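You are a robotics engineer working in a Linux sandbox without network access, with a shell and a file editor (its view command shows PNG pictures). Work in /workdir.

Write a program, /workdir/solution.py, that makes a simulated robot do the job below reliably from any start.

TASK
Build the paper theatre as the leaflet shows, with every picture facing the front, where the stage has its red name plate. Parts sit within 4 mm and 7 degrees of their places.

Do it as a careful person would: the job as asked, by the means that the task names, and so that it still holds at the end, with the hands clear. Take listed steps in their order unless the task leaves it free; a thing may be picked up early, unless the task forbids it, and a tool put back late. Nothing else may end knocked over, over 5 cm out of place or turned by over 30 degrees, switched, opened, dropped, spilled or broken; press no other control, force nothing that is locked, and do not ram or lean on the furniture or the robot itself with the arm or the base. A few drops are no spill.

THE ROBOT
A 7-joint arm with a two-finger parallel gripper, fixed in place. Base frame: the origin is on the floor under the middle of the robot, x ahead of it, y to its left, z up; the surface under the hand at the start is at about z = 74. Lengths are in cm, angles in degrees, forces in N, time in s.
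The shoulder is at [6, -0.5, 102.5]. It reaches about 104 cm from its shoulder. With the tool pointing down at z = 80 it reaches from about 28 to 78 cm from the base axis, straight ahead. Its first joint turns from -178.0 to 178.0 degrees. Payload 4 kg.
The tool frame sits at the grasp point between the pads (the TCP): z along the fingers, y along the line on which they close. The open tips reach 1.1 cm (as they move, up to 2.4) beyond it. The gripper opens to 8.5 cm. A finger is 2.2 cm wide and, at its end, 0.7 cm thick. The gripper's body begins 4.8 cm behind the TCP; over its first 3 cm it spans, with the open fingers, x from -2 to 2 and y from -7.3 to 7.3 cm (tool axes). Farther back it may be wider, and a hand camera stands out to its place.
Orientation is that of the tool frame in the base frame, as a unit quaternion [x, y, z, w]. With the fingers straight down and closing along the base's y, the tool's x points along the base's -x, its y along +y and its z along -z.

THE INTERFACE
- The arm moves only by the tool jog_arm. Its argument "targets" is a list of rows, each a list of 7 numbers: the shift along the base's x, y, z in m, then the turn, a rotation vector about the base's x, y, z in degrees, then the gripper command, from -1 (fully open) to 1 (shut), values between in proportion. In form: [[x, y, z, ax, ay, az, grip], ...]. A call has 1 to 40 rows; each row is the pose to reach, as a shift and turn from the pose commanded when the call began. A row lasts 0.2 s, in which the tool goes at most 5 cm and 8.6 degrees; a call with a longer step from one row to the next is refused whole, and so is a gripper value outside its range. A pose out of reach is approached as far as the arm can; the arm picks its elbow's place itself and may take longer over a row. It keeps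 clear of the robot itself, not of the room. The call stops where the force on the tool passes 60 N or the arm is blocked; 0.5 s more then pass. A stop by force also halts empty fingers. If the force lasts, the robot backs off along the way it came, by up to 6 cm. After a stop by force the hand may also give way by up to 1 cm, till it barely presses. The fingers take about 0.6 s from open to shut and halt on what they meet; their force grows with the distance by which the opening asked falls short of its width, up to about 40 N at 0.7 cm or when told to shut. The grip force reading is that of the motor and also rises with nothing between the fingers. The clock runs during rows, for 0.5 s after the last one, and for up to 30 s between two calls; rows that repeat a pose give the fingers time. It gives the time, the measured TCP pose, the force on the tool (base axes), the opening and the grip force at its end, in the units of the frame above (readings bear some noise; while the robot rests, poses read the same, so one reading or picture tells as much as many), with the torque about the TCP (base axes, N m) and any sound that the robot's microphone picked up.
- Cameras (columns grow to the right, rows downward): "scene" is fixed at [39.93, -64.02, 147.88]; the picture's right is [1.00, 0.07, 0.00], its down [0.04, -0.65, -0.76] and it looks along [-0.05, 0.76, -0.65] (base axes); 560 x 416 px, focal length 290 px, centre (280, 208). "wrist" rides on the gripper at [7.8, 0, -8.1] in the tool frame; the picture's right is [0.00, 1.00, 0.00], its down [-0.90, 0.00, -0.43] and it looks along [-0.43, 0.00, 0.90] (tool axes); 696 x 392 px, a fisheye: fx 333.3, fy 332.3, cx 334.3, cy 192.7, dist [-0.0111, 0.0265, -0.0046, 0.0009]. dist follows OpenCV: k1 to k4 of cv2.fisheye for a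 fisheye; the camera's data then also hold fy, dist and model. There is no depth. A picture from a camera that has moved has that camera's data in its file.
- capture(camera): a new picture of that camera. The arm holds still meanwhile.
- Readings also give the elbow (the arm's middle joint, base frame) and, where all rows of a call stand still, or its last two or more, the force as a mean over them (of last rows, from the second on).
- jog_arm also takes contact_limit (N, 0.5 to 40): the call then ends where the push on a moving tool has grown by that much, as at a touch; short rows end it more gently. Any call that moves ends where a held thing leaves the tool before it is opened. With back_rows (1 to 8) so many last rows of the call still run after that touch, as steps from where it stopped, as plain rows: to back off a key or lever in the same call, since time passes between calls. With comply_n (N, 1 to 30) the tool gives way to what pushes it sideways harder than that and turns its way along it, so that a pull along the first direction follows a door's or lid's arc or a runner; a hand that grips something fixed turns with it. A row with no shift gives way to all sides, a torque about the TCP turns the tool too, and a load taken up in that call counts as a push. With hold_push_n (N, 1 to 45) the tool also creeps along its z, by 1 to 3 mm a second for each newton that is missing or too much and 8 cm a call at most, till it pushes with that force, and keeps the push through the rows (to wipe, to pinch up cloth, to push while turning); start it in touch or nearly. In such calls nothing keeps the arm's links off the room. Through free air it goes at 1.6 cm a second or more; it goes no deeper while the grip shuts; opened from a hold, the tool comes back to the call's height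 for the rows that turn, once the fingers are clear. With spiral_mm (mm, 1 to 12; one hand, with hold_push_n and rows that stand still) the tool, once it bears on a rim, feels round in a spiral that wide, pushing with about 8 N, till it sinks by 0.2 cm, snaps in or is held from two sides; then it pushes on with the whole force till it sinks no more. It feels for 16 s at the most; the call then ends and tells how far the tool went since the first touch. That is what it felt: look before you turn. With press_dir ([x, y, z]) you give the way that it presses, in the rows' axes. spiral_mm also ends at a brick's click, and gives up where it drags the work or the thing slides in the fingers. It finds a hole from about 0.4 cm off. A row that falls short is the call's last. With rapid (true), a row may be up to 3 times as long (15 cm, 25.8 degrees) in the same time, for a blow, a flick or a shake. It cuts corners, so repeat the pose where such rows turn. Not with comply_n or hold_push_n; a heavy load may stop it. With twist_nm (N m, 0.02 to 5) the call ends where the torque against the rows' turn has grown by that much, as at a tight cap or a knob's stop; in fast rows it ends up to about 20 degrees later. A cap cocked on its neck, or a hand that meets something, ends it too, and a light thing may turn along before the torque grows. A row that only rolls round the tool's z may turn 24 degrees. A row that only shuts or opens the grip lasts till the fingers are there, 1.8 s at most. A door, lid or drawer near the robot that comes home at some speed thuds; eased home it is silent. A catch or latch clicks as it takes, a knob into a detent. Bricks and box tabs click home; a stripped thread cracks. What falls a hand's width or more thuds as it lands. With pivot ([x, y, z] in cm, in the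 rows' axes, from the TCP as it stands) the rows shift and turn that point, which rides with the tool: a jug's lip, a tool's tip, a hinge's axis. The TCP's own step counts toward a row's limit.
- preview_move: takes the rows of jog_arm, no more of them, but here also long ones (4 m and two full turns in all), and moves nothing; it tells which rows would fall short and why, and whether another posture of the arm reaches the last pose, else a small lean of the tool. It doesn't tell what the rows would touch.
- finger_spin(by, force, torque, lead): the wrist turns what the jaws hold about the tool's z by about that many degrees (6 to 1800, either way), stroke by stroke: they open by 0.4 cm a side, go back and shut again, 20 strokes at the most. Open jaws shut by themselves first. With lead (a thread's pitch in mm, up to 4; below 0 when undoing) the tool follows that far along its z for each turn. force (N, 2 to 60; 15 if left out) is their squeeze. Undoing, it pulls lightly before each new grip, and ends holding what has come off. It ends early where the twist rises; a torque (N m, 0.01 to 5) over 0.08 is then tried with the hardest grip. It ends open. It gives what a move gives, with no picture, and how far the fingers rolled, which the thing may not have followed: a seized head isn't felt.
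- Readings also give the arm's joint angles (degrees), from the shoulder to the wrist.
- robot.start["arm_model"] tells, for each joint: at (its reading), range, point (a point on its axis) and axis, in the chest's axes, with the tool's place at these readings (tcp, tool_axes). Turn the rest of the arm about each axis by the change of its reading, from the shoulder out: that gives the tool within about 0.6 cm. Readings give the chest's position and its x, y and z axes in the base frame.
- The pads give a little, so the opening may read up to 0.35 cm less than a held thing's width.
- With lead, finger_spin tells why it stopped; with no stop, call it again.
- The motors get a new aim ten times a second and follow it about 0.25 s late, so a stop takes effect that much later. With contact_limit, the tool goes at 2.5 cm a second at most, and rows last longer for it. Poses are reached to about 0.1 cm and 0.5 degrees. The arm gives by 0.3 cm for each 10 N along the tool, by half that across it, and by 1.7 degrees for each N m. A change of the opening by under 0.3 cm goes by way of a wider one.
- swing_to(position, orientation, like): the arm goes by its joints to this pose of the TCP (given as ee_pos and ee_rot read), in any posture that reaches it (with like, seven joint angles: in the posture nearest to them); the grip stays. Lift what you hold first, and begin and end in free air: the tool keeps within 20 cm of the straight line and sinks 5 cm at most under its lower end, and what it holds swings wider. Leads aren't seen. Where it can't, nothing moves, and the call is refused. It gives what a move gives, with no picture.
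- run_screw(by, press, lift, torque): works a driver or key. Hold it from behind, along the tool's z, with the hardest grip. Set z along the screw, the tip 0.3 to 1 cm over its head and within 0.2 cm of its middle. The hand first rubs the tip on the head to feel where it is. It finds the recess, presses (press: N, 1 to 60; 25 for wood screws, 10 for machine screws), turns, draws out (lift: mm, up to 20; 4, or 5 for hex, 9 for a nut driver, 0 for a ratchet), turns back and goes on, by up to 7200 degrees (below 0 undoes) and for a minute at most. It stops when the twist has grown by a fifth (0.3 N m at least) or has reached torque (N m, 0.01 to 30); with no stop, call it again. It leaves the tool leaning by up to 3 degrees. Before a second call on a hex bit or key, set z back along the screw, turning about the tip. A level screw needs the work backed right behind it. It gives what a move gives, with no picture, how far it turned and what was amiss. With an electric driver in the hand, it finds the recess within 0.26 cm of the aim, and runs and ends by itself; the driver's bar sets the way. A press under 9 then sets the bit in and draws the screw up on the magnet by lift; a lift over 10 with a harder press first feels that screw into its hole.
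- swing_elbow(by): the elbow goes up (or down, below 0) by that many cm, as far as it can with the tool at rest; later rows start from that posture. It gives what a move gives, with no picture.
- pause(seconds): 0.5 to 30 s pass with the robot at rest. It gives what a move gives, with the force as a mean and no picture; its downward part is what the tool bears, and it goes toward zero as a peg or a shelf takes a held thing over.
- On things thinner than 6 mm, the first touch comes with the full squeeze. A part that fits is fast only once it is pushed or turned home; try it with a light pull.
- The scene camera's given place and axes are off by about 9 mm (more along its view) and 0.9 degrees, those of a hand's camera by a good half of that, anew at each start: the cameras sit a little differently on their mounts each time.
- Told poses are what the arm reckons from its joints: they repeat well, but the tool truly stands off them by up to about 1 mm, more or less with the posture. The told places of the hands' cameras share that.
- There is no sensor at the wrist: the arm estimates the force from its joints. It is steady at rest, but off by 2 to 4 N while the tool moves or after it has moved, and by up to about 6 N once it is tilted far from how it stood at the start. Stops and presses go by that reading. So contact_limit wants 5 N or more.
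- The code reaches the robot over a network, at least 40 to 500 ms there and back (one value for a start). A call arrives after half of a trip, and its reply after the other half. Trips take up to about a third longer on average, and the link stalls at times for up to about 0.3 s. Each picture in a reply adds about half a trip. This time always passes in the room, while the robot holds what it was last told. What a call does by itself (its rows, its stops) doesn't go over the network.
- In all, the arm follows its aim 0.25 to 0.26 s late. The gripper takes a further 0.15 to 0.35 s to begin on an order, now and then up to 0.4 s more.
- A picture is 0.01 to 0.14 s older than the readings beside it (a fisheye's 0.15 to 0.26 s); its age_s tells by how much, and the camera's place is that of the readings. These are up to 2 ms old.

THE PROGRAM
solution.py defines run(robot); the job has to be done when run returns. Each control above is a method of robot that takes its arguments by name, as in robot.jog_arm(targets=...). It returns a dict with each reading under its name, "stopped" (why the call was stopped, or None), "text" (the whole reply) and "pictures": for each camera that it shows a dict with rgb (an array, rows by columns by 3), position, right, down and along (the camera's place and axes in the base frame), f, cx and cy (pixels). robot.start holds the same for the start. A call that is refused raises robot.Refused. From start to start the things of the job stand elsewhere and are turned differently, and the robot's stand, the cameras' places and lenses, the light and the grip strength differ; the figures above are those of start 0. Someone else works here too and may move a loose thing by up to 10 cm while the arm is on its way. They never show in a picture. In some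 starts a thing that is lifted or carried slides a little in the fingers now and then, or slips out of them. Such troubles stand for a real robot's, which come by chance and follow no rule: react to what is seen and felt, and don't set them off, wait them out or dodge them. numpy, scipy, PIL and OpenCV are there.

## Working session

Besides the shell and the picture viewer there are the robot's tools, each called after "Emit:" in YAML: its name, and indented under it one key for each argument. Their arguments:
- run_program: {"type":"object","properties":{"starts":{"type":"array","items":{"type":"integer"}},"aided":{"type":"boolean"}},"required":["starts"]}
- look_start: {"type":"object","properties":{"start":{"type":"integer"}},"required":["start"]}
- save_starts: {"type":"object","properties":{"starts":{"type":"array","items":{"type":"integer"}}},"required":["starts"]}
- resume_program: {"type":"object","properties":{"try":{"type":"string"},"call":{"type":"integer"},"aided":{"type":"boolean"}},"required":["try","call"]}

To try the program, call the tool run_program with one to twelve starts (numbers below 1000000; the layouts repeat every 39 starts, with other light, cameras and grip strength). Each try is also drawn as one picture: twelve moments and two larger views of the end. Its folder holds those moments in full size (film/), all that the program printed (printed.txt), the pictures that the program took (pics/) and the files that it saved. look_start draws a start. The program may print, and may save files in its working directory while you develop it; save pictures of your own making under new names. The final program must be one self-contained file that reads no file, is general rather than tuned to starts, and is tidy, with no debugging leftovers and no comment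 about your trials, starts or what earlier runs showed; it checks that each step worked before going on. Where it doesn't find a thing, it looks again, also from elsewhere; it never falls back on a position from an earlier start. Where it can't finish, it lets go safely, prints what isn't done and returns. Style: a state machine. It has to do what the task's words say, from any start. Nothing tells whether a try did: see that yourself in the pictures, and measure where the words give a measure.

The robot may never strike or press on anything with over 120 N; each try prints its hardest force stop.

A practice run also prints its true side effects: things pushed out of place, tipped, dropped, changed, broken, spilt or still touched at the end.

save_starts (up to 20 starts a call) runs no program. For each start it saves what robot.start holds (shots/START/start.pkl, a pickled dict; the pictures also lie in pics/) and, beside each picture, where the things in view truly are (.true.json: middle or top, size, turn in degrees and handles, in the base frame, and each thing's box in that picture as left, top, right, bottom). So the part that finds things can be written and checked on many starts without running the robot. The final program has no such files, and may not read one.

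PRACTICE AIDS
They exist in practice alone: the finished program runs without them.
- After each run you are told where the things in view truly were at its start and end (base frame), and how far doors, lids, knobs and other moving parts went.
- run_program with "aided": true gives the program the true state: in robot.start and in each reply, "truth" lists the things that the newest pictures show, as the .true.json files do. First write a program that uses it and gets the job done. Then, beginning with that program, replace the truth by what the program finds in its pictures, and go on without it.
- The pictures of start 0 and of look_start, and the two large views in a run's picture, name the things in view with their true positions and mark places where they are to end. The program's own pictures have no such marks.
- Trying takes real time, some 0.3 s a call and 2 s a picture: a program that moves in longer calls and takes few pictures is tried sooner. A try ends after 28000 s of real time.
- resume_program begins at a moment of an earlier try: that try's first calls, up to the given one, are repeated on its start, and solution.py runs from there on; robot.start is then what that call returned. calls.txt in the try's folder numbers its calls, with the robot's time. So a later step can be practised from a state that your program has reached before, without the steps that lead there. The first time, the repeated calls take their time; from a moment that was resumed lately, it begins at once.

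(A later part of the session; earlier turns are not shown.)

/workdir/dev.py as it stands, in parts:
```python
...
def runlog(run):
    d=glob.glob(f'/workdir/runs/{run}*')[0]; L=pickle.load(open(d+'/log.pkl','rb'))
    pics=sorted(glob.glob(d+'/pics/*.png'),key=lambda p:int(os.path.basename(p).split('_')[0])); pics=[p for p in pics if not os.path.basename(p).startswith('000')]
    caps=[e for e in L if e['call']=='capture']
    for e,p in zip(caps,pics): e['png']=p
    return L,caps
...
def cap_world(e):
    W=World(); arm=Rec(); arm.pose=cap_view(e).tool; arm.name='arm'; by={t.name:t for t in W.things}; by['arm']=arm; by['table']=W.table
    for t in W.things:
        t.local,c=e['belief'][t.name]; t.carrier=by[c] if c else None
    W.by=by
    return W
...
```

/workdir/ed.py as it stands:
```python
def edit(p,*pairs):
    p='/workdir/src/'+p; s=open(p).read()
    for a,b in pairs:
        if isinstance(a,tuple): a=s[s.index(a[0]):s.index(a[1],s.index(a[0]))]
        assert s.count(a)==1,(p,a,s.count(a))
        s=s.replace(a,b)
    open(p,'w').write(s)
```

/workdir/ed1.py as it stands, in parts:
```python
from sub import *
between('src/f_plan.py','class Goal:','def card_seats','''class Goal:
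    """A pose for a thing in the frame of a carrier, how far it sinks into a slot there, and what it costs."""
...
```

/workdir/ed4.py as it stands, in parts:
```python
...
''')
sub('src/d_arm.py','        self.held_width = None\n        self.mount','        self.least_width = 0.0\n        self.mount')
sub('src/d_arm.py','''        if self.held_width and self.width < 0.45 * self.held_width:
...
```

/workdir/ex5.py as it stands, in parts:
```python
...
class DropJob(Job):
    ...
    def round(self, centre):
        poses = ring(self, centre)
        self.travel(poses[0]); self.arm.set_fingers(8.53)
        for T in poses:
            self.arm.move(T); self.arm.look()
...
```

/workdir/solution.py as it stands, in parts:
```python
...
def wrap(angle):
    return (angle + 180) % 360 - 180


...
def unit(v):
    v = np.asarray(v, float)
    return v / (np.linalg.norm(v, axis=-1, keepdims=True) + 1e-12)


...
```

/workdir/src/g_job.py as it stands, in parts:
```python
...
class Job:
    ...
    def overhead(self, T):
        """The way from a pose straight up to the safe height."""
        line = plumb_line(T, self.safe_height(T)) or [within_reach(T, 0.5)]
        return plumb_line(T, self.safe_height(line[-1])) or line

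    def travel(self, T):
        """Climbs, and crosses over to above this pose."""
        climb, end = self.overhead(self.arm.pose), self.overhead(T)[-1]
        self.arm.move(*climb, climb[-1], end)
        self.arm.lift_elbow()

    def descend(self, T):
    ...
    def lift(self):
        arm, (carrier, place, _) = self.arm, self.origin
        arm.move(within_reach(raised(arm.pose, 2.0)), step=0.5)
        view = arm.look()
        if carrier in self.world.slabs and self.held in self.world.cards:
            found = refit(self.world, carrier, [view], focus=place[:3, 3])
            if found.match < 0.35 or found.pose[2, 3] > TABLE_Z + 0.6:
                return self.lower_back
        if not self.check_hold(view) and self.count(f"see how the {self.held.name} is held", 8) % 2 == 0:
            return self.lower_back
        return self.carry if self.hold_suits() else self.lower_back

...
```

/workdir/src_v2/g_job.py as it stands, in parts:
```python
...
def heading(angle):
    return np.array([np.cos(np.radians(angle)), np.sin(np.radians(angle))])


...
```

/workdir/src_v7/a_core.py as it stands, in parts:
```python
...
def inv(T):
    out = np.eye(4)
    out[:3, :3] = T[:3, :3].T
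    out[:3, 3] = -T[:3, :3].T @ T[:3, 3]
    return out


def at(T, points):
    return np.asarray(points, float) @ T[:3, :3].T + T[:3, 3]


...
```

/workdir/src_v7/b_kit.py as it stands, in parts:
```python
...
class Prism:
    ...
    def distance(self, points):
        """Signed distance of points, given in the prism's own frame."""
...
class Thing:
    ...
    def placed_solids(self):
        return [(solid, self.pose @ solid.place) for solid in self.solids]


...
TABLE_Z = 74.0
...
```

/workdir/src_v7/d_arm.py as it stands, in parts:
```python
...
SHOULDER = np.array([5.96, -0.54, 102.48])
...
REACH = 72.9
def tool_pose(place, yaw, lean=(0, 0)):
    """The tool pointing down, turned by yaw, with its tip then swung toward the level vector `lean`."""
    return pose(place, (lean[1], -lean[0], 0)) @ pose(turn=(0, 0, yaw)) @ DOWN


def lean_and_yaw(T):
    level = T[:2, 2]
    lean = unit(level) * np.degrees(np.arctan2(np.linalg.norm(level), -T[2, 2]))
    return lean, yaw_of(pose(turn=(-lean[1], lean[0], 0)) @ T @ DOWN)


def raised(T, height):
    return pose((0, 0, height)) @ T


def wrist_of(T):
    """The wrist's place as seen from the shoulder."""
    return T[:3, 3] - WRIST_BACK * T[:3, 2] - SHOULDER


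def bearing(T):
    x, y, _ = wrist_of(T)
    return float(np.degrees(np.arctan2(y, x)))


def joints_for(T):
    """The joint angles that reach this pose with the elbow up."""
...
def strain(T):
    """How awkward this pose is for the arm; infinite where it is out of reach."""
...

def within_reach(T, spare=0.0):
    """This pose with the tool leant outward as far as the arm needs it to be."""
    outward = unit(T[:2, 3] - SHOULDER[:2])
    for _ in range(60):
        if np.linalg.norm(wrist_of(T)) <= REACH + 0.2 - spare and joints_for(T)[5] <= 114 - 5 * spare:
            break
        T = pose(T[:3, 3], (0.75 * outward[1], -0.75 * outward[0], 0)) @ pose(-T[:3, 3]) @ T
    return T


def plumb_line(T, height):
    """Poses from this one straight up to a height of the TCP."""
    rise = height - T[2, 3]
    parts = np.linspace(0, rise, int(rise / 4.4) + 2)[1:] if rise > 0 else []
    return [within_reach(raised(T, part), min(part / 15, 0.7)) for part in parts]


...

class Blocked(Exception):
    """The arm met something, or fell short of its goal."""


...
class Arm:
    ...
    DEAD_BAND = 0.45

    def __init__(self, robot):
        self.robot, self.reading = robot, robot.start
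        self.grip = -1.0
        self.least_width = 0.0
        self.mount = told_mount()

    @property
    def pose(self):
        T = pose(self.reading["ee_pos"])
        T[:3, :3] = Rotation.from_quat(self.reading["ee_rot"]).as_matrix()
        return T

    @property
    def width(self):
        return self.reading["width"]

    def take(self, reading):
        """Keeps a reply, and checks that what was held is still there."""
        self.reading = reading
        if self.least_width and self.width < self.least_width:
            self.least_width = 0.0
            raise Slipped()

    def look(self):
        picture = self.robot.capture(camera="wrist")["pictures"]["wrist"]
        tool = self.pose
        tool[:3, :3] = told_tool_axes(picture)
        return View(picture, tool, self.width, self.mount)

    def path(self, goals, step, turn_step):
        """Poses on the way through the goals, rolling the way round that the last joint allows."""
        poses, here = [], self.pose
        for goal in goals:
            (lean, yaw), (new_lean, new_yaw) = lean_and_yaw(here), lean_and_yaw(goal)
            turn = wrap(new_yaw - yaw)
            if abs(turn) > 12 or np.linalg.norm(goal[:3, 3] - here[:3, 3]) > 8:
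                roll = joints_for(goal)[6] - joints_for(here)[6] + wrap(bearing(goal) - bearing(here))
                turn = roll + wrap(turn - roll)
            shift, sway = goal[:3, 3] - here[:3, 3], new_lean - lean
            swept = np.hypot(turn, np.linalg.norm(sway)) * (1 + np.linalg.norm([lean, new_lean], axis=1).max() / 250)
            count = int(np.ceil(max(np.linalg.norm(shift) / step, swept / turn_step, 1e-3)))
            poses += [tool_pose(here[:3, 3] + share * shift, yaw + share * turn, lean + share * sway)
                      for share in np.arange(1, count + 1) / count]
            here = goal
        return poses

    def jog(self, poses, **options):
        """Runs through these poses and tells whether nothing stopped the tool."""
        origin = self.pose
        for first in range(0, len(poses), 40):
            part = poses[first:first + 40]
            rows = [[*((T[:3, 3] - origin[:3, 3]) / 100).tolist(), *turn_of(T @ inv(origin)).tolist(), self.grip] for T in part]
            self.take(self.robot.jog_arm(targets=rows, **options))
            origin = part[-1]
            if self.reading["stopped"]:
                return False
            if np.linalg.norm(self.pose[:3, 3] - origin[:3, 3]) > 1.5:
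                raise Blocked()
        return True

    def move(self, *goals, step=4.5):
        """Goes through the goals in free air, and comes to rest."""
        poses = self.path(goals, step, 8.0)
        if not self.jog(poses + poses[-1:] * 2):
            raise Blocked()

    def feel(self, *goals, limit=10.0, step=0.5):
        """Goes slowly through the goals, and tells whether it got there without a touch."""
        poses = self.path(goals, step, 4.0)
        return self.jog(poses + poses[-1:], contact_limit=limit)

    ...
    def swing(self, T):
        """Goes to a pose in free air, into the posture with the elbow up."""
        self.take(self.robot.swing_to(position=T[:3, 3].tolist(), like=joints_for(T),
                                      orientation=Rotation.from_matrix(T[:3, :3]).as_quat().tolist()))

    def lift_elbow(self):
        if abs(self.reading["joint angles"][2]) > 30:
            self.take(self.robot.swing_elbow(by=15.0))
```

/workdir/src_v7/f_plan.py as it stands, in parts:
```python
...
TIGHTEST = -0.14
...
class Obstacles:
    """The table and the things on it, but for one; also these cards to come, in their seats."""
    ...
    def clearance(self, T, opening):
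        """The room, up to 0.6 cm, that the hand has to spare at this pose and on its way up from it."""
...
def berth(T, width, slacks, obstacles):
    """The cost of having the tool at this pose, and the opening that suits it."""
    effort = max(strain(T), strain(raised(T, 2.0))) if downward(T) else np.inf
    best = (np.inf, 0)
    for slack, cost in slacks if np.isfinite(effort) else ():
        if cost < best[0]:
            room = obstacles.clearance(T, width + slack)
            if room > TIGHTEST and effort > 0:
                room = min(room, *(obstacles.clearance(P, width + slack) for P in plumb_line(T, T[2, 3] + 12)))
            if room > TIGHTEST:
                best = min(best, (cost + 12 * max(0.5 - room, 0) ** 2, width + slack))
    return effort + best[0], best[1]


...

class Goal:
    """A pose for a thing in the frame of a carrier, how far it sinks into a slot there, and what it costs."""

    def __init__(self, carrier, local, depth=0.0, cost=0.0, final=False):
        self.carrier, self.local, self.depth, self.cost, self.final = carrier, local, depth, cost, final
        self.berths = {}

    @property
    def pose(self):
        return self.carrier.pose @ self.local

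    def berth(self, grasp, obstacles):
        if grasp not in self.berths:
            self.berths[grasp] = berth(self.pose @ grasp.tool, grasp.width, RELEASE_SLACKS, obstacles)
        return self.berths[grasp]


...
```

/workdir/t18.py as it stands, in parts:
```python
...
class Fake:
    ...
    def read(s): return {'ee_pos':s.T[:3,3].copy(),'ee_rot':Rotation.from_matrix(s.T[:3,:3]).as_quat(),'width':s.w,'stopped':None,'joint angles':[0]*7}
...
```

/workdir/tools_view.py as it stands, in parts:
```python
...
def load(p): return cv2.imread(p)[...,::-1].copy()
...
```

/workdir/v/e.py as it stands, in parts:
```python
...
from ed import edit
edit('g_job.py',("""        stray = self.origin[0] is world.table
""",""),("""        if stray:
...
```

```bash
cd /workdir && cat src/e_stray.py; cat z_dev.py; cat ex9.py; cat ed.py; cat rs.sh; cat ex8.py
```

```text
# ------------------------------------------------------------------ finding a part that has fallen, in any pose


class EdgeMap:
    """How near each pixel of a view is to an edge, and the plane in which that edge is seen."""

    def __init__(self, view):
        smooth = cv2.GaussianBlur(np.sqrt(view.rgb) * 14, (0, 0), 0.9)
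        across, down = (cv2.Sobel(smooth, -1, *order) for order in ((1, 0), (0, 1)))
        edges = cv2.Canny(np.int16(8 * across), np.int16(8 * down), 8 * 9, 8 * 16, L2gradient=True)
        xx, xy, yy = (cv2.GaussianBlur(part.sum(2), (0, 0), 1.2) for part in (across ** 2, across * down, down ** 2))
        slope = np.arctan2(2 * xy, xx - yy) / 2
        uv = np.stack(np.meshgrid(*map(np.arange, edges.shape[::-1])), -1).astype(float)
        self.view, self.rays = view, view.rays(uv)
        self.planes = unit(np.cross(self.rays, view.rays(uv + np.stack([-np.sin(slope), np.cos(slope)], -1))))
        self.pixels = np.argwhere(edges)
        self.nearness = np.exp(-0.5 * (cv2.distanceTransform(255 - edges, cv2.DIST_L2, 3) / 0.9) ** 2)
        self.nearness[[0, -1]] = self.nearness[:, [0, -1]] = 0

    def sample(self, points):
        uv = np.clip(self.view.project(points), 0, np.array(self.nearness.shape[::-1]) - 1)
        column, row = np.moveaxis(np.round(uv).astype(int), -1, 0)
        return bilinear(self.nearness, uv), self.planes[row, column]


def triangulate(own, others, centre, radius):
    """For the edge pixels of one view, the places where the other views agree, and the edges' directions there."""
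    eye, (rows, columns) = own.view.camera[:3, 3], own.pixels[::2].T
    rays, planes = own.rays[rows, columns], own.planes[rows, columns]
    heights = np.arange(TABLE_Z - 0.3, TABLE_Z + 18, 0.1)
    points = eye + rays[:, None] * ((heights - eye[2]) / np.minimum(rays[:, 2:], -0.05))[..., None]
    near = (np.linalg.norm(points[..., :2] - centre, axis=-1) < radius).any(1)
    points, rays, planes = points[near], rays[near], planes[near]
    axes = np.stack([rays, np.cross(planes, rays)], 1)
    weights, normals = [], []
    for other in others:
        nearness, normal = other.sample(points)
        normal = normal @ axes.transpose(0, 2, 1)
        weights.append(nearness)
        normals.append(normal[..., 0] + 1j * normal[..., 1])
    weights, normals = np.array(weights), np.array(normals)
    across = np.exp(0.5j * np.angle((weights * normals ** 2).sum(0)))
    votes = (weights * np.exp(-0.5 * ((normals / across).imag / 0.15) ** 2)).sum(0)
    row, best = np.arange(len(points)), gaussian_filter1d(votes, 1.0, axis=1).argmax(1)
    along = 1j * across[row, best]
    directions = along.real[:, None] * axes[:, 0] + along.imag[:, None] * axes[:, 1]
    agreed = votes[row, best] > 1.0 + 0.2 * len(others)
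    return points[row, best][agreed], directions[agreed]


def stray_edges(world, views, centre, radius):
    """Places and directions of the edges round a place that belong to no known thing, with their weights."""
    maps = [EdgeMap(view) for view in views]
    found = [triangulate(own, [other for other in maps if other is not own], centre, radius) for own in maps]
    points, directions = map(np.concatenate, zip(*found))
    witnesses = sum(np.isfinite(cKDTree(own).query(points, distance_upper_bound=0.25)[0]) for own, _ in found)
    keep = (witnesses >= 3) & (np.linalg.norm(points[:, :2] - centre, axis=1) < radius)
    for solid, T in world.solids(but=world.slabs):
        keep[keep] = solid.distance(at(inv(T), points[keep])) > 0.25 + 0.025 * (points[keep, 2] - TABLE_Z)
    known = np.concatenate([shifted(slab.pose, slab.edges) for slab in world.slabs]
                           + [shifted(carrier.pose, slot.groove) for slot, carrier, _ in world.slots()])
    places = np.concatenate([known[:, 0] + step * known[:, 1] for step in (-0.2, 0, 0.2)])
    gaps, index = cKDTree(places).query(points)
    keep &= (gaps > 0.35) | (np.abs((directions * known[index % len(known), 1]).sum(1)) < 0.8)
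    points, directions = points[keep], directions[keep]
    return points, directions, 1 / cKDTree(points).query_ball_point(points, 0.4, return_length=True)


def stray_planes(points, directions, weights, size, count):
    """Frames, with z upward, of the planes that hold most of these edges within a part's size; and which they hold."""
    rng, tree = np.random.default_rng(0), cKDTree(points)
    seeds = rng.choice(len(points), 1500, p=weights / weights.sum())
    partners = [rng.choice(near) for near in tree.query_ball_point(points[seeds], size)]
    normals = unit(np.cross(directions[seeds], points[partners] - points[seeds]))
    normals[::8] = (0, 0, 1)
    holds = lambda origin, normal: ((np.abs((points - origin) @ normal) < 0.22) & (np.abs(directions @ normal) < 0.4)
                                    & (np.linalg.norm(points - origin, axis=1) < size) & normal.any())
    members, left = np.array([holds(*plane) for plane in zip(points[seeds], normals)]), weights.copy()
    for _ in range(count):
        best = (members @ left).argmax()
        held = members[best]
        left[held] *= 0.3
        if held.sum() > 8:
            origin = np.average(points[held], 0, weights[held])
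            axes = np.linalg.svd((points[held] - origin) * np.sqrt(weights[held, None]), full_matrices=False)[2]
            normal = axes[2] * np.copysign(1, axes[2, 2])
            frame = pose(origin)
            frame[:3, :3] = np.array([axes[0], np.cross(normal, axes[0]), normal]).T
            yield frame, holds(origin, normal)


def lay_outline(thing, face, frame, points, directions, weights):
    """The pose with this face of a thing in a plane, at which its outline covers most of the edges there."""
    outline = shifted(inv(face), thing.outline)
    outline = outline[(np.abs(outline[:, 0, 2]) < 0.01) & (np.abs(outline[:, 1, 2]) < 0.5)]
    model, tangents = (outline[:, :2, :2] @ (1, 1j)).T
    places, headings = at(inv(frame), points)[:, :2] @ (1, 1j), directions @ frame[:3, :2] @ (1, 1j)
    size, cell = np.abs(model - model.mean()).max(), 0.2
    reach = np.abs(places).max() + np.abs(model).max() + 1
    cells, best = int(2 * reach / cell), (0, None)
    for angle in np.linspace(0, 360, int(14 * size) + 20, endpoint=False):
        turn = np.exp(1j * np.radians(angle))
        i, j = np.nonzero(np.abs((headings[:, None] / (turn * tangents)).imag) < 0.35)
        origins = (places[i] - turn * model[j] + reach * (1 + 1j)) / cell
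        votes = np.bincount(origins.imag.astype(int) * cells + origins.real.astype(int), weights[i], cells ** 2)
        _, most, _, spot = cv2.minMaxLoc(cv2.GaussianBlur(votes.reshape(cells, cells).astype(np.float32), (5, 5), 1.0))
        if most > best[0]:
            best = most, frame @ flat(*((np.array(spot) + 0.5) * cell - reach), 0, angle) @ inv(face)
    return best[1]


def turned_to_show(world, card, found, views):
    """Turns a card with two like halves so that its picture, and not its plain back, is where the views show it."""
    spots, solids, sign = at(found.pose, card.spots), world.hiders(card), 0
    for view in views:
        side = unit(view.camera[:3, 3] - spots.mean(0)) @ -found.pose[:3, 1]
        seen = view.shows(spots, solids(found.pose))
        if seen.sum() > 10:
            colours = np.log(view.colours(spots[seen]) / view.white + 0.05)
            hues = colours - colours.mean(1, keepdims=True)
            variety = np.linalg.norm(hues - np.median(hues, 0), axis=1).mean()
            sign += side ** 3 * seen.sum() * (min(variety, 0.08) - 0.045)
    if card.symmetric and sign < 0:
        found.pose = found.pose @ pose(turn=(0, 0, 180))
    return found


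FREE = (1.0, 1.0, 1.0, 8.0, 8.0, 8.0)


def witnessed(world, thing, T, views, points, directions):
    """The share of a thing's outline at this pose that runs along stray edges, less if it would be sunk in others."""
    outline, solids = shifted(T, thing.outline), world.hiders(thing)(T)
    places = outline[:, 0]
    seen = sum(view.shows(places + 0.12 * unit(outline[:, 2] + outline[:, 3]), solids) * 1 for view in views) >= 3
    gaps, index = cKDTree(points).query(places, k=4)
    met = ((gaps < 0.3) & (np.abs((directions[index] * outline[:, None, 1]).sum(2)) > 0.8)).any(1)
    depth = np.min([places[:, 2] - TABLE_Z] + [solid.distance(at(inv(P), places)) for solid, P in world.solids(but=[thing])], 0)
    return np.mean(seen & met) * np.mean(depth > -0.38) ** 2


def find_stray(world, thing, views, centre, guesses):
    """Searches views from all round a place for a part in any pose."""
    points, directions, weights = stray_edges(world, views, centre, 22.0)
    solid, solids = thing.solids[0], world.hiders(thing)
    if len(points) < 20:
        return Fit(None)
    starts = [lay_outline(thing, face, frame, points[held], directions[held], weights[held])
              for frame, held in stray_planes(points, directions, weights, np.linalg.norm(solid.high - solid.low), 12)
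              for face in thing.faces if held.any()]
    fits = [fit(thing.outline, T, views, solids, FREE, (4, 3, 2, 2)) for T in guesses + starts]
    if thing in world.cards:
        fits = [levelled(world, thing, found, views) for found in fits]
    merits = [found.match * witnessed(world, thing, found.pose, views, points, directions) for found in fits]
    if not any(merits):
        return Fit(None)
    best = fits[np.argmax(merits)]
    if thing in world.beams:
        return turned_right(world, thing, best, views)
    best.match = np.sqrt(max(merits) / 0.8)
    return turned_to_show(world, thing, best, views)


LEVELS = TABLE_Z + CARD_THICKNESS / 2 + np.array([0, BOARD_SIZE[2], BOARD_SIZE[2] + HOLDER_HEIGHT, STAGE_SIZE[2]])


def levelled(world, card, found, views):
    """The fit with the card exactly level, if it seems to lie flat on the table, a board, holders or the stage."""
    T, centre = found.pose, card.spots.mean(0)
    heights = at(T, card.spots)[:, 2]
    level = LEVELS[np.abs(LEVELS - heights.mean()).argmin()]
    if np.ptp(heights) > 0.55 or abs(heights.mean() - level) > 0.4:
        return found
    T = pose(turn=np.degrees(np.cross(T[:3, 1], (0, 0, np.sign(T[2, 1]))))) @ T
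    T[:3, 3] += (*at(found.pose, centre)[:2], level) - at(T, centre)
    lying = fit(card.outline, T, views, world.hiders(card), level_spread(T), (4, 3, 2))
    return lying if lying.match > found.match - 0.12 else found


def refit_stray(world, card, views, spread=FREE):
    """Where a loose card is, if that is near where it is thought to be."""
    solids, T = world.hiders(card), card.pose
    fits = [fit(card.outline, start, views, solids, spread, (5, 3, 2, 2))
            for start in (T, seek(card.outline, T, views, solids(T), 1.0, 8.0))]
    return levelled(world, card, max(fits, key=lambda found: found.match), views)


def find_again(world, thing, views, centre):
    """Searches views from all round a place for a thing, beginning where it is thought to be."""
    if thing in world.slabs:
        found = refit(world, thing, views, 2.5)
        return found if convincing(found) else find_slab(world, thing, views)
    guesses = []
    if thing.pose is not None:
        found = (refit_beam if thing in world.beams else refit_stray)(world, thing, views)
        if convincing(found, 0.65):
            return (turned_right if thing in world.beams else turned_to_show)(world, thing, found, views)
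        guesses.append(found.pose)
    thing.put(None)
    found = find_beam(world, thing, views) if thing in world.beams else Fit(None)
    if found.match < 0.65:
        found = max(found, find_stray(world, thing, views, centre, guesses), key=lambda found: found.match)
    return found


def at_home(world, part, T, home):
    """Whether a part at the pose T sits right at its place.  A beam may still sway along its length."""
    offset, corners = inv(home) @ T, part.solids[0].corners
    moves = at(offset, corners) - corners
    play = (0.75, 0.35) if part in world.beams else (0.35, 0.3)
    return (np.abs(moves.mean(0)[:2]) < play).all() and np.abs(moves[:, 2]).max() < 0.35 and np.linalg.norm(turn_of(offset)) < 6


def settle(world, part, T):
    """Notes where a part has been found: in its seat, in its holder, or loose."""
    beam = part in world.beams
    homes = ([(world.stage, beam_seat(side)) for side in (-1, 1)] if beam else
             [(world.stage, part.seat), (part.board, part.rack)])
    for carrier, local in homes:
        if at_home(world, part, T, carrier.pose @ local):
            return part.put(T if beam else carrier.pose @ local, carrier)
    part.put(T, None if beam else world.table)


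# ---- development only
import pickle as _pickle, time as _time, sys as _sys, traceback as _tb
_LOG = []; _LAST = [None]
def _state():
    f = _sys._getframe(); names = []
    while f:
        if isinstance(f.f_locals.get('self'), Job) and f.f_code.co_name != 'work': names.append(f.f_code.co_name); job = f.f_locals['self']
        f = f.f_back
    if names: _LAST[:] = [job]
    return (names[-1] if names else ''), _LAST[0]
def _tname(job): return job.transfer.thing.name if job.transfer else ''
class Logged:
    def __init__(s, robot):
        s.r = robot; s.start = robot.start; s.Refused = robot.Refused; s.state = robot.start; s.n = globals().get('_N0', 0)
    def __getattr__(s, name):
        f = getattr(s.r, name)
        def call(**kw):
            s.n += 1
            tag, job = _state()
            try: r = f(**kw)
            except s.Refused as why:
                print('<%d %s refused %s>' % (s.n, tag, str(why)[:90])); s.n -= 1; raise
            e = dict(n=s.n, call=name, tag=tag, thing=_tname(job), cpu=_time.process_time(), lost=[t.name for t in job.lost])
            tr = job.transfer
            if tr: e['tr'] = dict(tool=tr.grasp.tool, entry=tr.grasp.entry, width=tr.grasp.width, rim=tr.grasp.on_rim, goal=tr.goal.local, carrier=tr.goal.carrier.name, depth=tr.goal.depth, final=tr.goal.final, cost=tr.cost, openings=(tr.pick_opening, tr.release_opening), misses=job.misses)
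            if name == 'capture':
                p = r['pictures'][kw['camera']]
                e.update(camera=kw['camera'], lens={k: v for k, v in p.items() if k != 'rgb'}, truth=r.get('truth'), mount=job.arm.mount.copy(),
                         belief={t.name: (t.local, getattr(t.carrier, 'name', 'arm' if t.carrier else None)) for t in job.world.things})
            elif name != 'preview_move':
                s.state = {k: v for k, v in r.items() if k not in ('pictures', 'truth')}; e['kw'] = kw
                if r.get('stopped') and 'as was asked' not in r['stopped']: print('[%d %s %s %s]' % (s.n, tag, e['thing'][:9], 'LEFT' if 'left the' in r['stopped'] else r['stopped'][:60]), end='')
            e['state'] = {k: v for k, v in s.state.items() if k not in ('pictures', 'truth', 'arm_model')}
            if tag in ('survey', 'search', 'retreat', 'put_back', 'lower_back', 'note_miss', 'give_up') and _LOG and _LOG[-1]['tag'] != tag:
                if tag == 'note_miss': print('m' if job.misses else '<%d miss %s>' % (s.n, e['thing'][:9]), end='')
                elif tag == 'search': print('s', end='')
                else: print('<%d %s>%s %s>' % (s.n, _LOG[-1]['tag'], tag, (e['lost'] or [e['thing']])[0][:9]), end='')
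            _LOG.append(e)
            return r
        return call
_run = run
def run(robot):
    try:
        _run(Logged(robot))
    except Exception:
        print(_tb.format_exc()[-450:])
    _pickle.dump(_LOG, open('log.pkl', 'wb'))
    print('clock', _LOG[-1]['state']['clock'], 'cpu %.0f' % _time.process_time(), 'calls', len(_LOG))

# practice driver: the whole job, with three parts dropped on purpose on their way
class DropJob(Job):
    def setup(self):
        self.rng = np.random.default_rng(int(abs(self.arm.robot.start['ee_pos'][1]) * 1000 + self.arm.robot.start['pictures']['wrist']['rgb'].sum() % 9973))
        self.to_drop = set(self.rng.choice([p.name for p in self.world.parts], 3, replace=False)); self.dropped = []
    def carry(self):
        arm, thing = self.arm, self.held
        if thing.name not in self.to_drop or not self.transfer.goal.final: return Job.carry(self)
        self.to_drop.remove(thing.name); self.dropped.append(thing)
        climb, end = self.overhead(arm.pose), self.overhead(self.transfer.goal.pose @ inv(thing.local))[-1]
        poses = arm.path([*climb, climb[-1], end], 4.5, 8.0)
        k = int(self.rng.integers(len(climb) - 1, max(min(len(poses), 18) - 1, len(climb))))
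        O = arm.pose; part = poses[:k + 3]; w = self.transfer.grasp.width
        rows = [[*((T[:3, 3] - O[:3, 3]) / 100).tolist(), *turn_of(T @ inv(O)).tolist(), 1.0 if i < k else 1 - 2 * (w + 0.9) / 8.53] for i, T in enumerate(part + part[-1:] * 3)]
        arm.least_width = 0; arm.grip = rows[-1][6]; arm.take(arm.robot.jog_arm(targets=rows))
        print('\nDROP', thing.name, _LOG[-1]['n'], end=' ')
        raise Slipped()
    def skip(self, thing, why):
        W = self.world; print('FAIL', why, end=' '); self.dropped.remove(thing); self.lost.pop(thing, None)
        if thing not in W.cards[:-1]: raise Unfinished(why)
        W.cards.remove(thing); W.parts.remove(thing)
    def search(self):
        thing = next(iter(self.lost))
        self.tries['ring', thing.name] += 1
        if thing in self.dropped and not self.held and (self.tries['ring', thing.name] > 14 or self.tries['ring', thing.name] > 4 and thing.pose is None and not self.tries['found', thing.name]):
            self.skip(thing, 'rings'); return self.choose
        return Job.search(self)
    def choose(self):
        for thing in list(self.dropped):
            if thing.pose is not None: self.tries['found', thing.name] = 1
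            if thing.carrier is self.world.stage and thing not in self.lost: print('OK', end=' '); self.dropped.remove(thing)
        if self.failure or self.lost or not self.dropped: return Job.choose(self)
        thing = self.dropped[0]
        if self.tries[f'pick up the {thing.name}'] > 8: self.skip(thing, 'picks'); return self.choose
        if thing in self.world.cards[:-1]:
            tr = self.transfer = card_onward(self.world, thing)
            if not tr: self.skip(thing, 'no plan'); return self.choose
            state = self.approach
        else:
            state = Job.choose(self); tr = self.transfer
        if tr: print('{%s %s c%.0f}' % ('seat' if tr.goal.final else tr.goal.carrier.name[:3], 'rim' * tr.grasp.on_rim, tr.cost), end='')
        return state
def run(robot):
    job = DropJob(robot); job.setup(); job.work(job.survey)
def edit(p,*pairs):
    p='/workdir/src/'+p; s=open(p).read()
    for a,b in pairs:
        if isinstance(a,tuple): a=s[s.index(a[0]):s.index(a[1],s.index(a[0]))]
        assert s.count(a)==1,(p,a,s.count(a))
        s=s.replace(a,b)
    open(p,'w').write(s)
#!/bin/bash
# usage: rs.sh run call -> build a resume driver
cd /workdir && printf "\nRUN='$1'; _N0=$2\n" > v/cfg.py && ./build.sh v/cfg.py ${3:-ex6.py} z_dev.py

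import pickle
def restore(robot, run, n):
    L = pickle.load(open(f'/workdir/runs/{run}/log.pkl', 'rb'))
    e = [e for e in L if e['call'] == 'capture' and e['n'] <= n + 1][-1]
    job = Job(robot); by = {t.name: t for t in job.world.things}; by['arm'] = job.arm; by['table'] = job.world.table
    for t in job.world.things:
        t.local, c = e['belief'][t.name]; t.carrier = by[c] if c else None
    job.arm.mount[:] = e['mount']; job.calibrated = True; job.by = by; _LAST[:] = [job]
    job.arm.grip = [x for x in L if x['call'] == 'jog_arm' and x['n'] <= n][-1]['kw']['targets'][-1][6]
    tr = e.get('tr')
    if tr:
        g = Grasp(tr['tool'], tr['width'], 0, on_rim=tr['rim']); g.entry = tr['entry']
        job.transfer = Transfer(by[e['thing']], g, Goal(by[tr['carrier']], tr['goal'], tr['depth'], final=tr['final']), tr['openings'], 0)
        if job.transfer.thing.carrier is job.arm:
            job.held = job.transfer.thing; job.gripped = job.held.local; job.origin = (None, None, job.arm.pose); job.arm.least_width = 0.45 * tr['width']
    return job, e
def leans(job):
    job.arm.look(); T = _LOG[-1]['truth']; S = inv(job.world.stage.pose); side = np.sign(job.transfer.goal.local[0, 3]); out = ''
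    for nm, y in (('stage arch', -4.4), ('column wing', 1.4), ('tree wing', 4.2), ('garden backdrop', 7.0)):
        ps = [at(S, t['centre']) for t in T if t['name'] == nm]; ps = [p for p in ps if p[0] * side > -2]
        out += ' %.1f' % ((ps[0][1] - y) * 2.1) if ps else ' --'
    b = max((t for t in T if t['name'] == 'roof beam'), key=lambda t: t['centre'][2])
    return out + ' t%d' % b['tilt']
def attempt(job):
    job.misses = 0; state = job.align
    while state not in (job.release, job.put_back): state = state()
    return state == job.release
def run(robot):
    job, e = restore(robot, RUN, _N0); arm = job.arm; thing = job.held; goal = job.transfer.goal; seat = goal.local
    def spot(y, h, tilt=0): return job.tool_at(pose((0, y, 0)) @ seat @ pose(turn=(0, tilt, 0)), h)
    for pre, tilt, other in ((0, 0, 0), (0.5, 0, 0), (-0.5, 0, 0), (0.5, 5, -0.5), (0.5, -5, -0.5), (-0.5, 5, 0.5), (-0.5, -5, 0.5), (0, 5, 0.5), (0, -5, 0.5), (0, 5, -0.5), (0, -5, -0.5), (0, 0, 0)):
        if job.tries['x']:
            arm.feel(spot(pre, 0.1), spot(pre, 1.4), step=0.25)
            if tilt:
                arm.move(spot(pre * 0.9, 1.9, tilt)); arm.feel(spot(pre * 0.9, 1.05, tilt), spot(other, 1.05, tilt), spot(other, 1.9, tilt), step=0.25)
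            arm.move(spot(0, 2.4), step=0.7)
        job.tries['x'] += 1
        before = leans(job); ok = attempt(job)
        print(before, '>', ok, job.misses, leans(job), max(t['centre'][2] for t in _LOG[-1]['truth'] if t['name'] == 'roof beam'))
        if not ok: break
```

```bash
cd /workdir && cp -r src src_v8 && cat runs/035_start179/printed.txt | head -20; cat runs/035_start181/printed.txt | head; cat t32.py; python3 - <<'E'
import pickle
L=pickle.load(open('runs/035_start179/log.pkl','rb'))
for e in L:
    if 236<=e['n']<=262: print(e['n'],e['call'],e['tag'],e['thing'],e['state']['ee_pos'],e['state']['width'],e['tr']['carrier'],e['tr']['misses'])
E
```

```text
DROP left column 220 s{fig rim c16}<258 miss left colu>mmmmmmmmmmmmmmmmm<378 note_miss>put_back left colu><382 put_back>lower_back left colu>s{fig rim c15}<422 miss left colu>mms{seat  c1}sOK 
DROP arch 527 s{tab rim c26}s{sce rim c16}s{seat  c0}sOK <728 miss second be>mmmmmmm<792 note_miss>put_back second be><794 put_back>lower_back second be>sStopped: could not pick up the second beam. Not in place: crest, second beam.
clock 1510.8 cpu 189 calls 828
[198 carry right tre LEFT]s
DROP right column 266 s{tab rim c25}s{sce rim c14}s{seat  c0}sOK <446 lift>lower_back first bea>s
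DROP second beam 538 s{seat  c3}OK 
DROP crest 588 s{fig rim c22}<625 miss crest>mms{sce rim c22}[690 carry crest LEFT]s<700 search>retreat crest>s<702 search>retreat crest>s<704 search>retreat crest>s<706 search>retreat crest>s<708 search>retreat crest>s<710 search>retreat crest>s<712 search>retreat crest>s<714 search>retreat crest>s<716 search>retreat crest>s<718 search>retreat crest>sThe hand could not be taken clear.
Stopped: could not move freely. Not in place: crest.
clock 1263.3 cpu 259 calls 720
# calls lo..hi of a run, with belief vs truth at looks; saves pictures of the looks to v/a.png
from t20 import *
run,lo,hi=sys.argv[1],int(sys.argv[2]),int(sys.argv[3]); L,C=runlog(run); ims=[]
for e in L:
    if not lo<=e['n']<=hi: continue
    s=e['state']
    if e['call']=='capture':
        W=cap_world(e); th=W.by.get(e['thing'] or e['lost'][0]); v=cap_view(e)
        t,c=true_of(e,th) if th.pose is not None else (None,None)
        print(e['n'],e['tag'],'look',t and ((np.array(t['centre'])-c).round(2).tolist(),'tilt',t['tilt'],round(np.degrees(np.arccos(th.pose[2,2]))),'yaw',t['yaw'],round(yaw_of(th.pose))))
        if e['tag']!='search' or len(sys.argv)>4:
            im=draw(v,[(th.outline,th.pose,W.hiders(th)(th.pose))] if th.pose is not None else [],1); ims.append(label(im[:,130:560],'%d %s'%(e['n'],e['tag'])))
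    elif e['tag']!='search': print(e['n'],e['tag'],len(e['kw'].get('targets',[])),s['ee_pos'],'w',s['width'],'g',s['grip_force'],'F',s['ft_force'],(s['stopped'] or '')[:30])
if ims: save('v/a.png',mont(ims[:12],4 if len(ims)>3 else len(ims)))
236 jog_arm approach left column [60.45, 5.15, 93.11] 8.51 figure board 0
237 swing_elbow approach left column [60.51, 5.08, 93.18] 8.51 figure board 0
238 jog_arm approach left column [60.5, 5.1, 93.17] 5.18 figure board 0
239 capture approach left column [60.5, 5.1, 93.17] 5.18 figure board 0
240 jog_arm approach left column [60.69, 5.42, 83.2] 5.18 figure board 0
241 capture approach left column [60.69, 5.42, 83.2] 5.18 figure board 0
242 jog_arm grip left column [60.45, 5.17, 80.19] 5.18 figure board 0
243 jog_arm grip left column [60.46, 5.19, 80.64] 5.18 figure board 0
244 jog_arm grip left column [60.46, 5.19, 80.64] 3.58 figure board 0
245 jog_arm grip left column [60.46, 5.19, 80.64] 3.23 figure board 0
246 jog_arm lift left column [60.46, 5.15, 82.63] 3.23 figure board 0
247 capture lift left column [60.46, 5.15, 82.63] 3.23 figure board 0
248 jog_arm carry left column [63.2, 30.93, 95.23] 3.23 figure board 0
249 jog_arm carry left column [64.19, 40.21, 95.48] 3.23 figure board 0
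250 capture carry left column [64.19, 40.21, 95.48] 3.23 figure board 0
251 jog_arm carry left column [64.06, 40.31, 83.86] 3.23 figure board 0
252 capture align left column [64.06, 40.31, 83.86] 3.23 figure board 0
253 jog_arm align left column [64.07, 40.22, 81.71] 3.23 figure board 0
254 capture align left column [64.07, 40.22, 81.71] 3.23 figure board 0
255 jog_arm align left column [64.1, 40.14, 81.19] 3.23 figure board 0
256 capture align left column [64.1, 40.14, 81.19] 3.23 figure board 0
257 jog_arm insert left column [64.11, 40.2, 80.85] 3.23 figure board 0
258 jog_arm note_miss left column [64.16, 40.19, 83.11] 3.23 figure board 0
259 capture align left column [64.16, 40.19, 83.11] 3.23 figure board 1
260 jog_arm align left column [64.13, 40.21, 81.77] 3.23 figure board 1
261 capture align left column [64.13, 40.21, 81.77] 3.23 figure board 1
262 jog_arm align left column [64.15, 40.17, 81.18] 3.23 figure board 1
```

```bash
cd /workdir && python3 - <<'E'
from ed import edit
edit('d_arm.py',
(('def within_reach(T, spare=0.0):','def plumb_line'),'''def within_reach(T, spare=0.0):
    """This pose with the tool leant outward as far as the arm needs it to be, or inward till the wrist is bent."""
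    outward = unit(T[:2, 3] - SHOULDER[:2])
    for _ in range(60):
        twist, bend = joints_for(T)[4:6]
        if np.linalg.norm(wrist_of(T)) > REACH + 0.2 - spare or bend > 114 - 5 * spare:
            lean = 0.75 * outward
        elif bend < 13 + 20 * spare or abs(twist) > 111 - 45 * spare:
            lean = -0.75 * outward
        else:
            break
        T = pose(T[:3, 3], (lean[1], -lean[0], 0)) @ pose(-T[:3, 3]) @ T
    return T


'''),
('''    def lift_elbow(self):
''','''    def lift_elbow(self):
'''),
('''    def take(self, reading):''','''    @property
    def wrist_flipped(self):
        return self.reading["joint angles"][5] < 0

    def take(self, reading):'''))
edit('g_job.py',
('''        climb, end = self.overhead(self.arm.pose), self.overhead(T)[-1]
        self.arm.move(*climb, climb[-1], end)
        self.arm.lift_elbow()
''','''        arm, climb, end = self.arm, self.overhead(self.arm.pose), self.overhead(T)[-1]
        if arm.wrist_flipped:
            arm.move(*climb)
            arm.swing(climb[-1])
            climb = climb[-1:]
        crossing = [self.overhead(P)[-1] for P in way_through([climb[-1], end], 14.0, 32.0)[:-1]]
        arm.move(*climb, climb[-1], *crossing, end)
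        arm.lift_elbow()
'''))
s=open('src/d_arm.py').read()
a=s.index('    def path(self, goals, step, turn_step):'); b=s.index('    def jog(self')
s=s[:a]+s[b:]
new='''def way_through(goals, step, turn_step):
    """Poses on the way from the first goal through the others, rolling the way round that the last joint allows."""
    poses = []
    for here, goal in zip(goals, goals[1:]):
        (lean, yaw), (new_lean, new_yaw) = lean_and_yaw(here), lean_and_yaw(goal)
        turn = wrap(new_yaw - yaw)
        if abs(turn) > 12 or np.linalg.norm(goal[:3, 3] - here[:3, 3]) > 8:
            roll = joints_for(goal)[6] - joints_for(here)[6] + wrap(bearing(goal) - bearing(here))
            turn = roll + wrap(turn - roll)
        shift, sway = goal[:3, 3] - here[:3, 3], new_lean - lean
        swept = np.hypot(turn, np.linalg.norm(sway)) * (1 + np.linalg.norm([lean, new_lean], axis=1).max() / 250)
        count = int(np.ceil(max(np.linalg.norm(shift) / step, swept / turn_step, 1e-3)))
        poses += [tool_pose(here[:3, 3] + share * shift, yaw + share * turn, lean + share * sway)
                  for share in np.arange(1, count + 1) / count]
    return poses


class Blocked(Exception):'''
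s=s.replace('class Blocked(Exception):',new)
s=s.replace('poses = self.path(goals, step, 8.0)','poses = way_through([self.pose, *goals], step, 8.0)').replace('poses = self.path(goals, step, 4.0)','poses = way_through([self.pose, *goals], step, 4.0)')
open('src/d_arm.py','w').write(s)
s=open('ex9.py').read().replace('arm.path([*climb, climb[-1], end], 4.5, 8.0)','way_through([arm.pose, *climb, climb[-1], end], 4.5, 8.0)'); open('ex9.py','w').write(s)
E
grep -n "\.path(" src/*.py *.py | grep -v solution.py | head; cat t18.py
```

```text
ex2.py:32:            r = R.preview_move(targets=A.rows(A.path([H,T,pose((40,0,0))@T], 40, 60))); print({k:v for k,v in r.items() if k!='pictures'})
ex5.py:17:        poses = arm.path([*climb, climb[-1], end, *line], 4.5, 8.0)
ex7.py:24:        ok = arm.jog(arm.path([raised(here, 2.0)], 0.5, 5)) and arm.jog(arm.path([raised(here, 12), pose((8, 0, 12)) @ here, raised(here, 12), raised(here, 2), raised(here, 2)], 4.5, 5))
ex7.py:27:        if t['centre'][2] > 77.5: arm.jog(arm.path([raised(here, 0.2)], 0.6, 5))
ex7.py:28:        arm.set_fingers(g.width + 1.5); arm.jog(arm.path([raised(here, 5)], 3, 5))
# kinematic stand-in: runs the state machine with perfect sight, checks paths for collisions and reach
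from dev import *
import dev
LEAF=pickle.load(open('leaf.pkl','rb'))
def leaflet_truth(n):
    if n in LEAF: return flat(*LEAF[n]['centre'][:2],74,LEAF[n]['yaw'])@pose((0,-9.65,0))
    p=start(n); return None
class Fake:
    class Refused(Exception): pass
    def __init__(s,n):
        st=start(n); s.T=pose(st['ee_pos']); s.T[:3,:3]=Rotation.from_quat(st['ee_rot']).as_matrix(); s.w=8.53; s.notes={}; s.rows=0; s.calls=0; s.start=s.read(); s.n=n
    def read(s): return {'ee_pos':s.T[:3,3].copy(),'ee_rot':Rotation.from_matrix(s.T[:3,:3]).as_quat(),'width':s.w,'stopped':None,'joint angles':[0]*7}
    def note(s,k,v):
        f=sys._getframe(); names=[]
        while f:
            if isinstance(f.f_locals.get('self'),Job) and f.f_code.co_name!='work': names.append(f.f_code.co_name)
            f=f.f_back
        k=(names[-1],s.job.transfer.thing.name if s.job.transfer else '',k); s.notes[k]=min(v,s.notes.get(k,99))
    def check(s,T,free):
        J=s.job; W=J.world
        j=joints_for(T); D=np.linalg.norm(wrist_of(T))
        if D>73.3: s.note('reach',73.3-D)
        if j[5]>115.5: s.note('j6',115.5-j[5])
        if abs(j[6])>174: s.note('j7',174-abs(j[6]))
        if j[3]>143: s.note('j4',143-j[3])
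        pts=at(T,hand_cloud(round(s.w,1))[0]); held=None
        if J.held and J.held.local is not None:
            e=J.held.edges[::3,0]; held=at(T@J.held.local,e)
        for th in W.things:
            if th.pose is None or th is J.held: continue
            for sol,P in th.placed_solids():
                b=inv(P)
                if np.linalg.norm(P[:3,3]-T[:3,3])>55: continue
                d=sol.distance(at(b,pts)).min()
                if d<(0.3 if th is W.leaflet else -0.02) and not (J.transfer and th is J.transfer.thing and not free): s.note('hand>'+th.name,d)
                if held is not None:
                    d=sol.distance(at(b,held)).min()
                    if d<(0.3 if th is W.leaflet else -0.05) and th not in (J.transfer.goal.carrier,J.origin[0]) and not ('beam' in th.name+J.held.name and J.transfer.goal.carrier is W.stage and T[2,3]<92): s.note('load>'+th.name,d)
    def jog_arm(s,targets,**kw):
        O=s.T; s.calls+=1; assert 1<=len(targets)<=40; last=O
        for r in targets:
            T=pose(turn=r[3:6])@O; T[:3,3]=O[:3,3]+np.array(r[:3])*100; s.rows+=1
            assert np.linalg.norm(T[:3,3]-last[:3,3])<=5.001 and np.linalg.norm(turn_of(T@inv(last)))<=8.6,(r,)
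            w=4.265*(1-r[6]); J=s.job
            s.w=max(w,J.transfer.grasp.width) if J.transfer and (J.held or sys._getframe(2).f_code.co_name=='grip') else w
            if np.abs(T-last).max()>1e-6:
                M=T.copy(); M[:3,3]=(T[:3,3]+last[:3,3])/2
                s.check(T,'contact_limit' not in kw and sys._getframe(3).f_code.co_name!='let_go')
            last=T
        s.T=last; return s.read()
    def swing_to(s,position,orientation,like):
        s.T=pose(position); s.T[:3,:3]=Rotation.from_quat(orientation).as_matrix(); return s.read()
def run_fake(n):
    R=Fake(n); g=dev.__dict__
    class J(Job):
        def __init__(s,robot):
            s.arm,s.world=Arm(robot),true_world(n); s.views,s.tries,s.lost=[],Counter(),{}; s.calibrated=True; s.transfer=s.held=s.origin=s.failure=None; s.misses=0
            L=leaflet_truth(n)
            if L is not None: s.world.leaflet.put(L)
            s.arm.look=lambda:None; robot.job=s; s.seq=[]
        def locate(s,*a): return True
        def sight(s,*a): pass
        def check_hold(s,*a): return True
        def find_parts(s): return s.choose
        def release(s):
            if not s.transfer.goal.final: s.seq.append(s.transfer.thing.name[0]+':'+posture(s.transfer.goal.local)[0])
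            return Job.release(s)
    g['refit']=lambda W,t,*a,**k:Fit(t.pose,1,100,(1,1,1)); g['refit_seated']=lambda W,t,v:Fit(t.pose,1,100,(1,1,1))
    job=J(R); job.work(job.survey)
    print(n,'calls',R.calls,'rows',R.rows,job.seq,'' if leaflet_truth(n) is not None else 'NOLEAF',['%s/%s/%s %.1f'%(*k,v) for k,v in R.notes.items()],flush=True)
if __name__=='__main__':
    for n in map(int,sys.argv[1:]): run_fake(n)
```

```bash
cd /workdir && python3 - <<'E'
from ed import edit
edit('g_job.py',
('way_through([climb[-1], end], 14.0, 32.0)[:-1]','way_through([climb[-1], end], 4.4, 7.8)[2:-1:3]'),
('''        arm, (carrier, place, _) = self.arm, self.origin
        arm.move(within_reach(raised(arm.pose, 2.0)), step=0.5)
        view = arm.look()
''','''        arm, (carrier, place, tool) = self.arm, self.origin
        shifts = way_out(self.world, self.held, tool, arm.width) if carrier in (None, self.world.table) else STRAIGHT_UP
        arm.move(*(within_reach(pose(shift) @ tool) for shift in shifts), step=0.5)
        aside = pose(shifts[-1] * (1, 1, 0))
        self.origin = carrier, aside @ place, aside @ tool
        view = arm.look()
'''))
edit('f_plan.py',
('''class Goal:
''','''STRAIGHT_UP = np.array([(0, 0, 2.0)])


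def way_out(world, thing, tool, opening):
    """The first shifts of a held thing: a lift, and a level move where it would catch on something above it."""
    obstacles, points = Obstacles(world, thing), at(thing.pose, thing.outline[::3, 0])
    near = ((points.min(0) - 12 < obstacles.high) & (points.max(0) + 12 > obstacles.low)).all(1)
    gaps = lambda shifts: np.min([solid.distance(at(back, points + shifts[:, None]))
                                  for (solid, back), close in zip(obstacles.solids, near) if close] + [points[:, 2] + shifts[:, 2:] - TABLE_Z], 0)
    at_first = gaps(np.zeros((1, 3)))

    def catching(shifts):
        corners = np.array([(0, 0, 0), *shifts, shifts[-1] + (0, 0, 14)])
        lengths = np.cumsum(np.linalg.norm(np.diff(corners, axis=0, prepend=0), axis=1))
        gone = np.arange(0.2, lengths[-1], 0.3)
        way = np.stack([np.interp(gone, lengths, axis) for axis in corners.T], 1)
        return (np.minimum(at_first + 0.1 * gone[:, None] - 0.1, 0.35) - gaps(way)).max()

    best, least = STRAIGHT_UP, catching(STRAIGHT_UP) - 0.25
    for length, height, angle in product((1.5, 3, 4.5, 6.5, 8.5, 11), (2.0, 0.5) if at_first.min() > -0.45 else (2.0,), range(0, 360, 30)):
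        shifts = np.array([(0, 0, height), (*length * heading(angle), height), (*length * heading(angle), 2.1)])
        if least > 0.01 * length and (cost := max(catching(shifts), 0) + 0.01 * length) < least:
            poses = [pose(P) @ tool for P in np.linspace(shifts[0], shifts[1], int(length) + 2)[1:]]
            if all(obstacles.clearance(P, opening) > TIGHTEST for P in poses) and np.isfinite(strain(poses[-1])):
                best, least = shifts, cost
    return best


class Goal:
'''),
('''            if room > TIGHTEST and effort > 0:
                room = min(room, *(obstacles.clearance(P, width + slack) for P in plumb_line(T, T[2, 3] + 12)))
''','''            if room > TIGHTEST and effort > 0:
                room = min(room, *(obstacles.clearance(P, width + slack) for P in plumb_line(T, T[2, 3] + 12)))
'''))
E
cat > t61.py <<'E'
# way_out at the lifts of stray things in logged runs
from t20 import *
import glob,time
for d in sorted(sum((glob.glob('runs/'+p) for p in sys.argv[1:]),[])):
    run=d[5:]
    try: L,C=runlog(run)
    except Exception: continue
    for i,e in enumerate(L):
        if e['call']=='capture' and e['tag']=='lift':
            prev=[x for x in L[:i] if x['call']=='capture']
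            if not prev or prev[-1]['belief'][e['thing']][1] not in (None,'table'): continue
            W=cap_world(prev[-1]); th=W.by[e['thing']]; s=L[i-2]['state']
            T=pose(s['ee_pos']); T[:3,:3]=Rotation.from_quat(s['ee_rot']).as_matrix()
            t=time.time(); w=way_out(W,th,T,s['width'])
            if len(w)>1 or time.time()-t>0.5: print(run,e['n'],e['thing'],w.round(1).tolist(),'%.1fs'%(time.time()-t))
            else: print('.',end='')
E
export OMP_NUM_THREADS=1 OPENBLAS_NUM_THREADS=1; timeout 500 python3 t61.py '035_*' '034_*' '028_*' '02[3-7]_*'
```

```text
..023_start123 188 flower urn [[0.0, 0.0, 2.0]] 0.6s
........................................................035_start178 436 right column [[0.0, 0.0, 2.0]] 0.7s
..035_start179 247 left column [[0.0, 0.0, 2.0]] 1.0s
035_start179 411 left column [[0.0, 0.0, 2.0]] 0.7s
035_start179 470 left column [[0.0, 0.0, 2.0]] 0.8s
..035_start179 626 arch [[0.0, 0.0, 2.0]] 3.0s
.....035_start181 292 right column [[0.0, 0.0, 0.5], [-0.7, 1.3, 0.5], [-0.7, 1.3, 2.1]] 0.1s
.035_start181 369 right column [[0.0, 0.0, 2.0]] 0.7s
....035_start181 614 crest [[0.0, 0.0, 0.5], [0.0, 3.0, 0.5], [0.0, 3.0, 2.1]] 2.6s
......035_start182 641 right column [[0.0, 0.0, 2.0], [-3.0, 0.0, 2.0], [-3.0, 0.0, 2.1]] 0.2s
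.035_start182 763 right column [[0.0, 0.0, 2.0]] 0.9s
```

```bash
cd /workdir && cat > t62.py <<'E'
from t20 import *
for run,n in (('035_start179',247),('035_start179',626),('035_start178',436),('035_start181',369),('035_start182',763),('035_start181',614)):
    L,C=runlog(run); i=[k for k,e in enumerate(L) if e['n']==n][0]; e=L[i]
    prev=[x for x in L[:i] if x['call']=='capture']; W=cap_world(prev[-1]); th=W.by[e['thing']]
    pts=at(th.pose,th.outline[::3,0]); out=[]
    for o in W.things:
        if o is th or o.pose is None: continue
        for sol,P in o.placed_solids():
            d=[sol.distance(at(inv(P),pts+(0,0,h))).min() for h in np.arange(0,16,0.3)]
            if min(d[3:])<0.35: out.append((o.name,round(d[0],2),round(min(d[3:]),2),round(0.3*(3+np.argmin(d[3:])),1)))
    print(run,n,th.name,out)
E
export OMP_NUM_THREADS=1 OPENBLAS_NUM_THREADS=1; timeout 500 python3 t62.py
```

```text
035_start179 247 left column [('footlights', np.float64(0.01), np.float64(-0.01), np.float64(1.8)), ('dancer', np.float64(0.26), np.float64(0.0), np.float64(1.2))]
035_start179 626 arch [('scenery board', np.float64(-0.44), np.float64(-0.22), np.float64(0.9))]
035_start178 436 right column [('scenery board', np.float64(-0.41), np.float64(-0.19), np.float64(0.9))]
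035_start181 369 right column [('scenery board', np.float64(-0.43), np.float64(-0.21), np.float64(0.9))]
035_start182 763 right column [('figure board', np.float64(-0.41), np.float64(-0.19), np.float64(0.9))]
035_start181 614 crest [('left tree', np.float64(-0.05), np.float64(-0.05), np.float64(0.9)), ('left column', np.float64(-0.03), np.float64(-0.04), np.float64(9.9)), ('first beam', np.float64(8.79), np.float64(-0.47), np.float64(10.5))]
```

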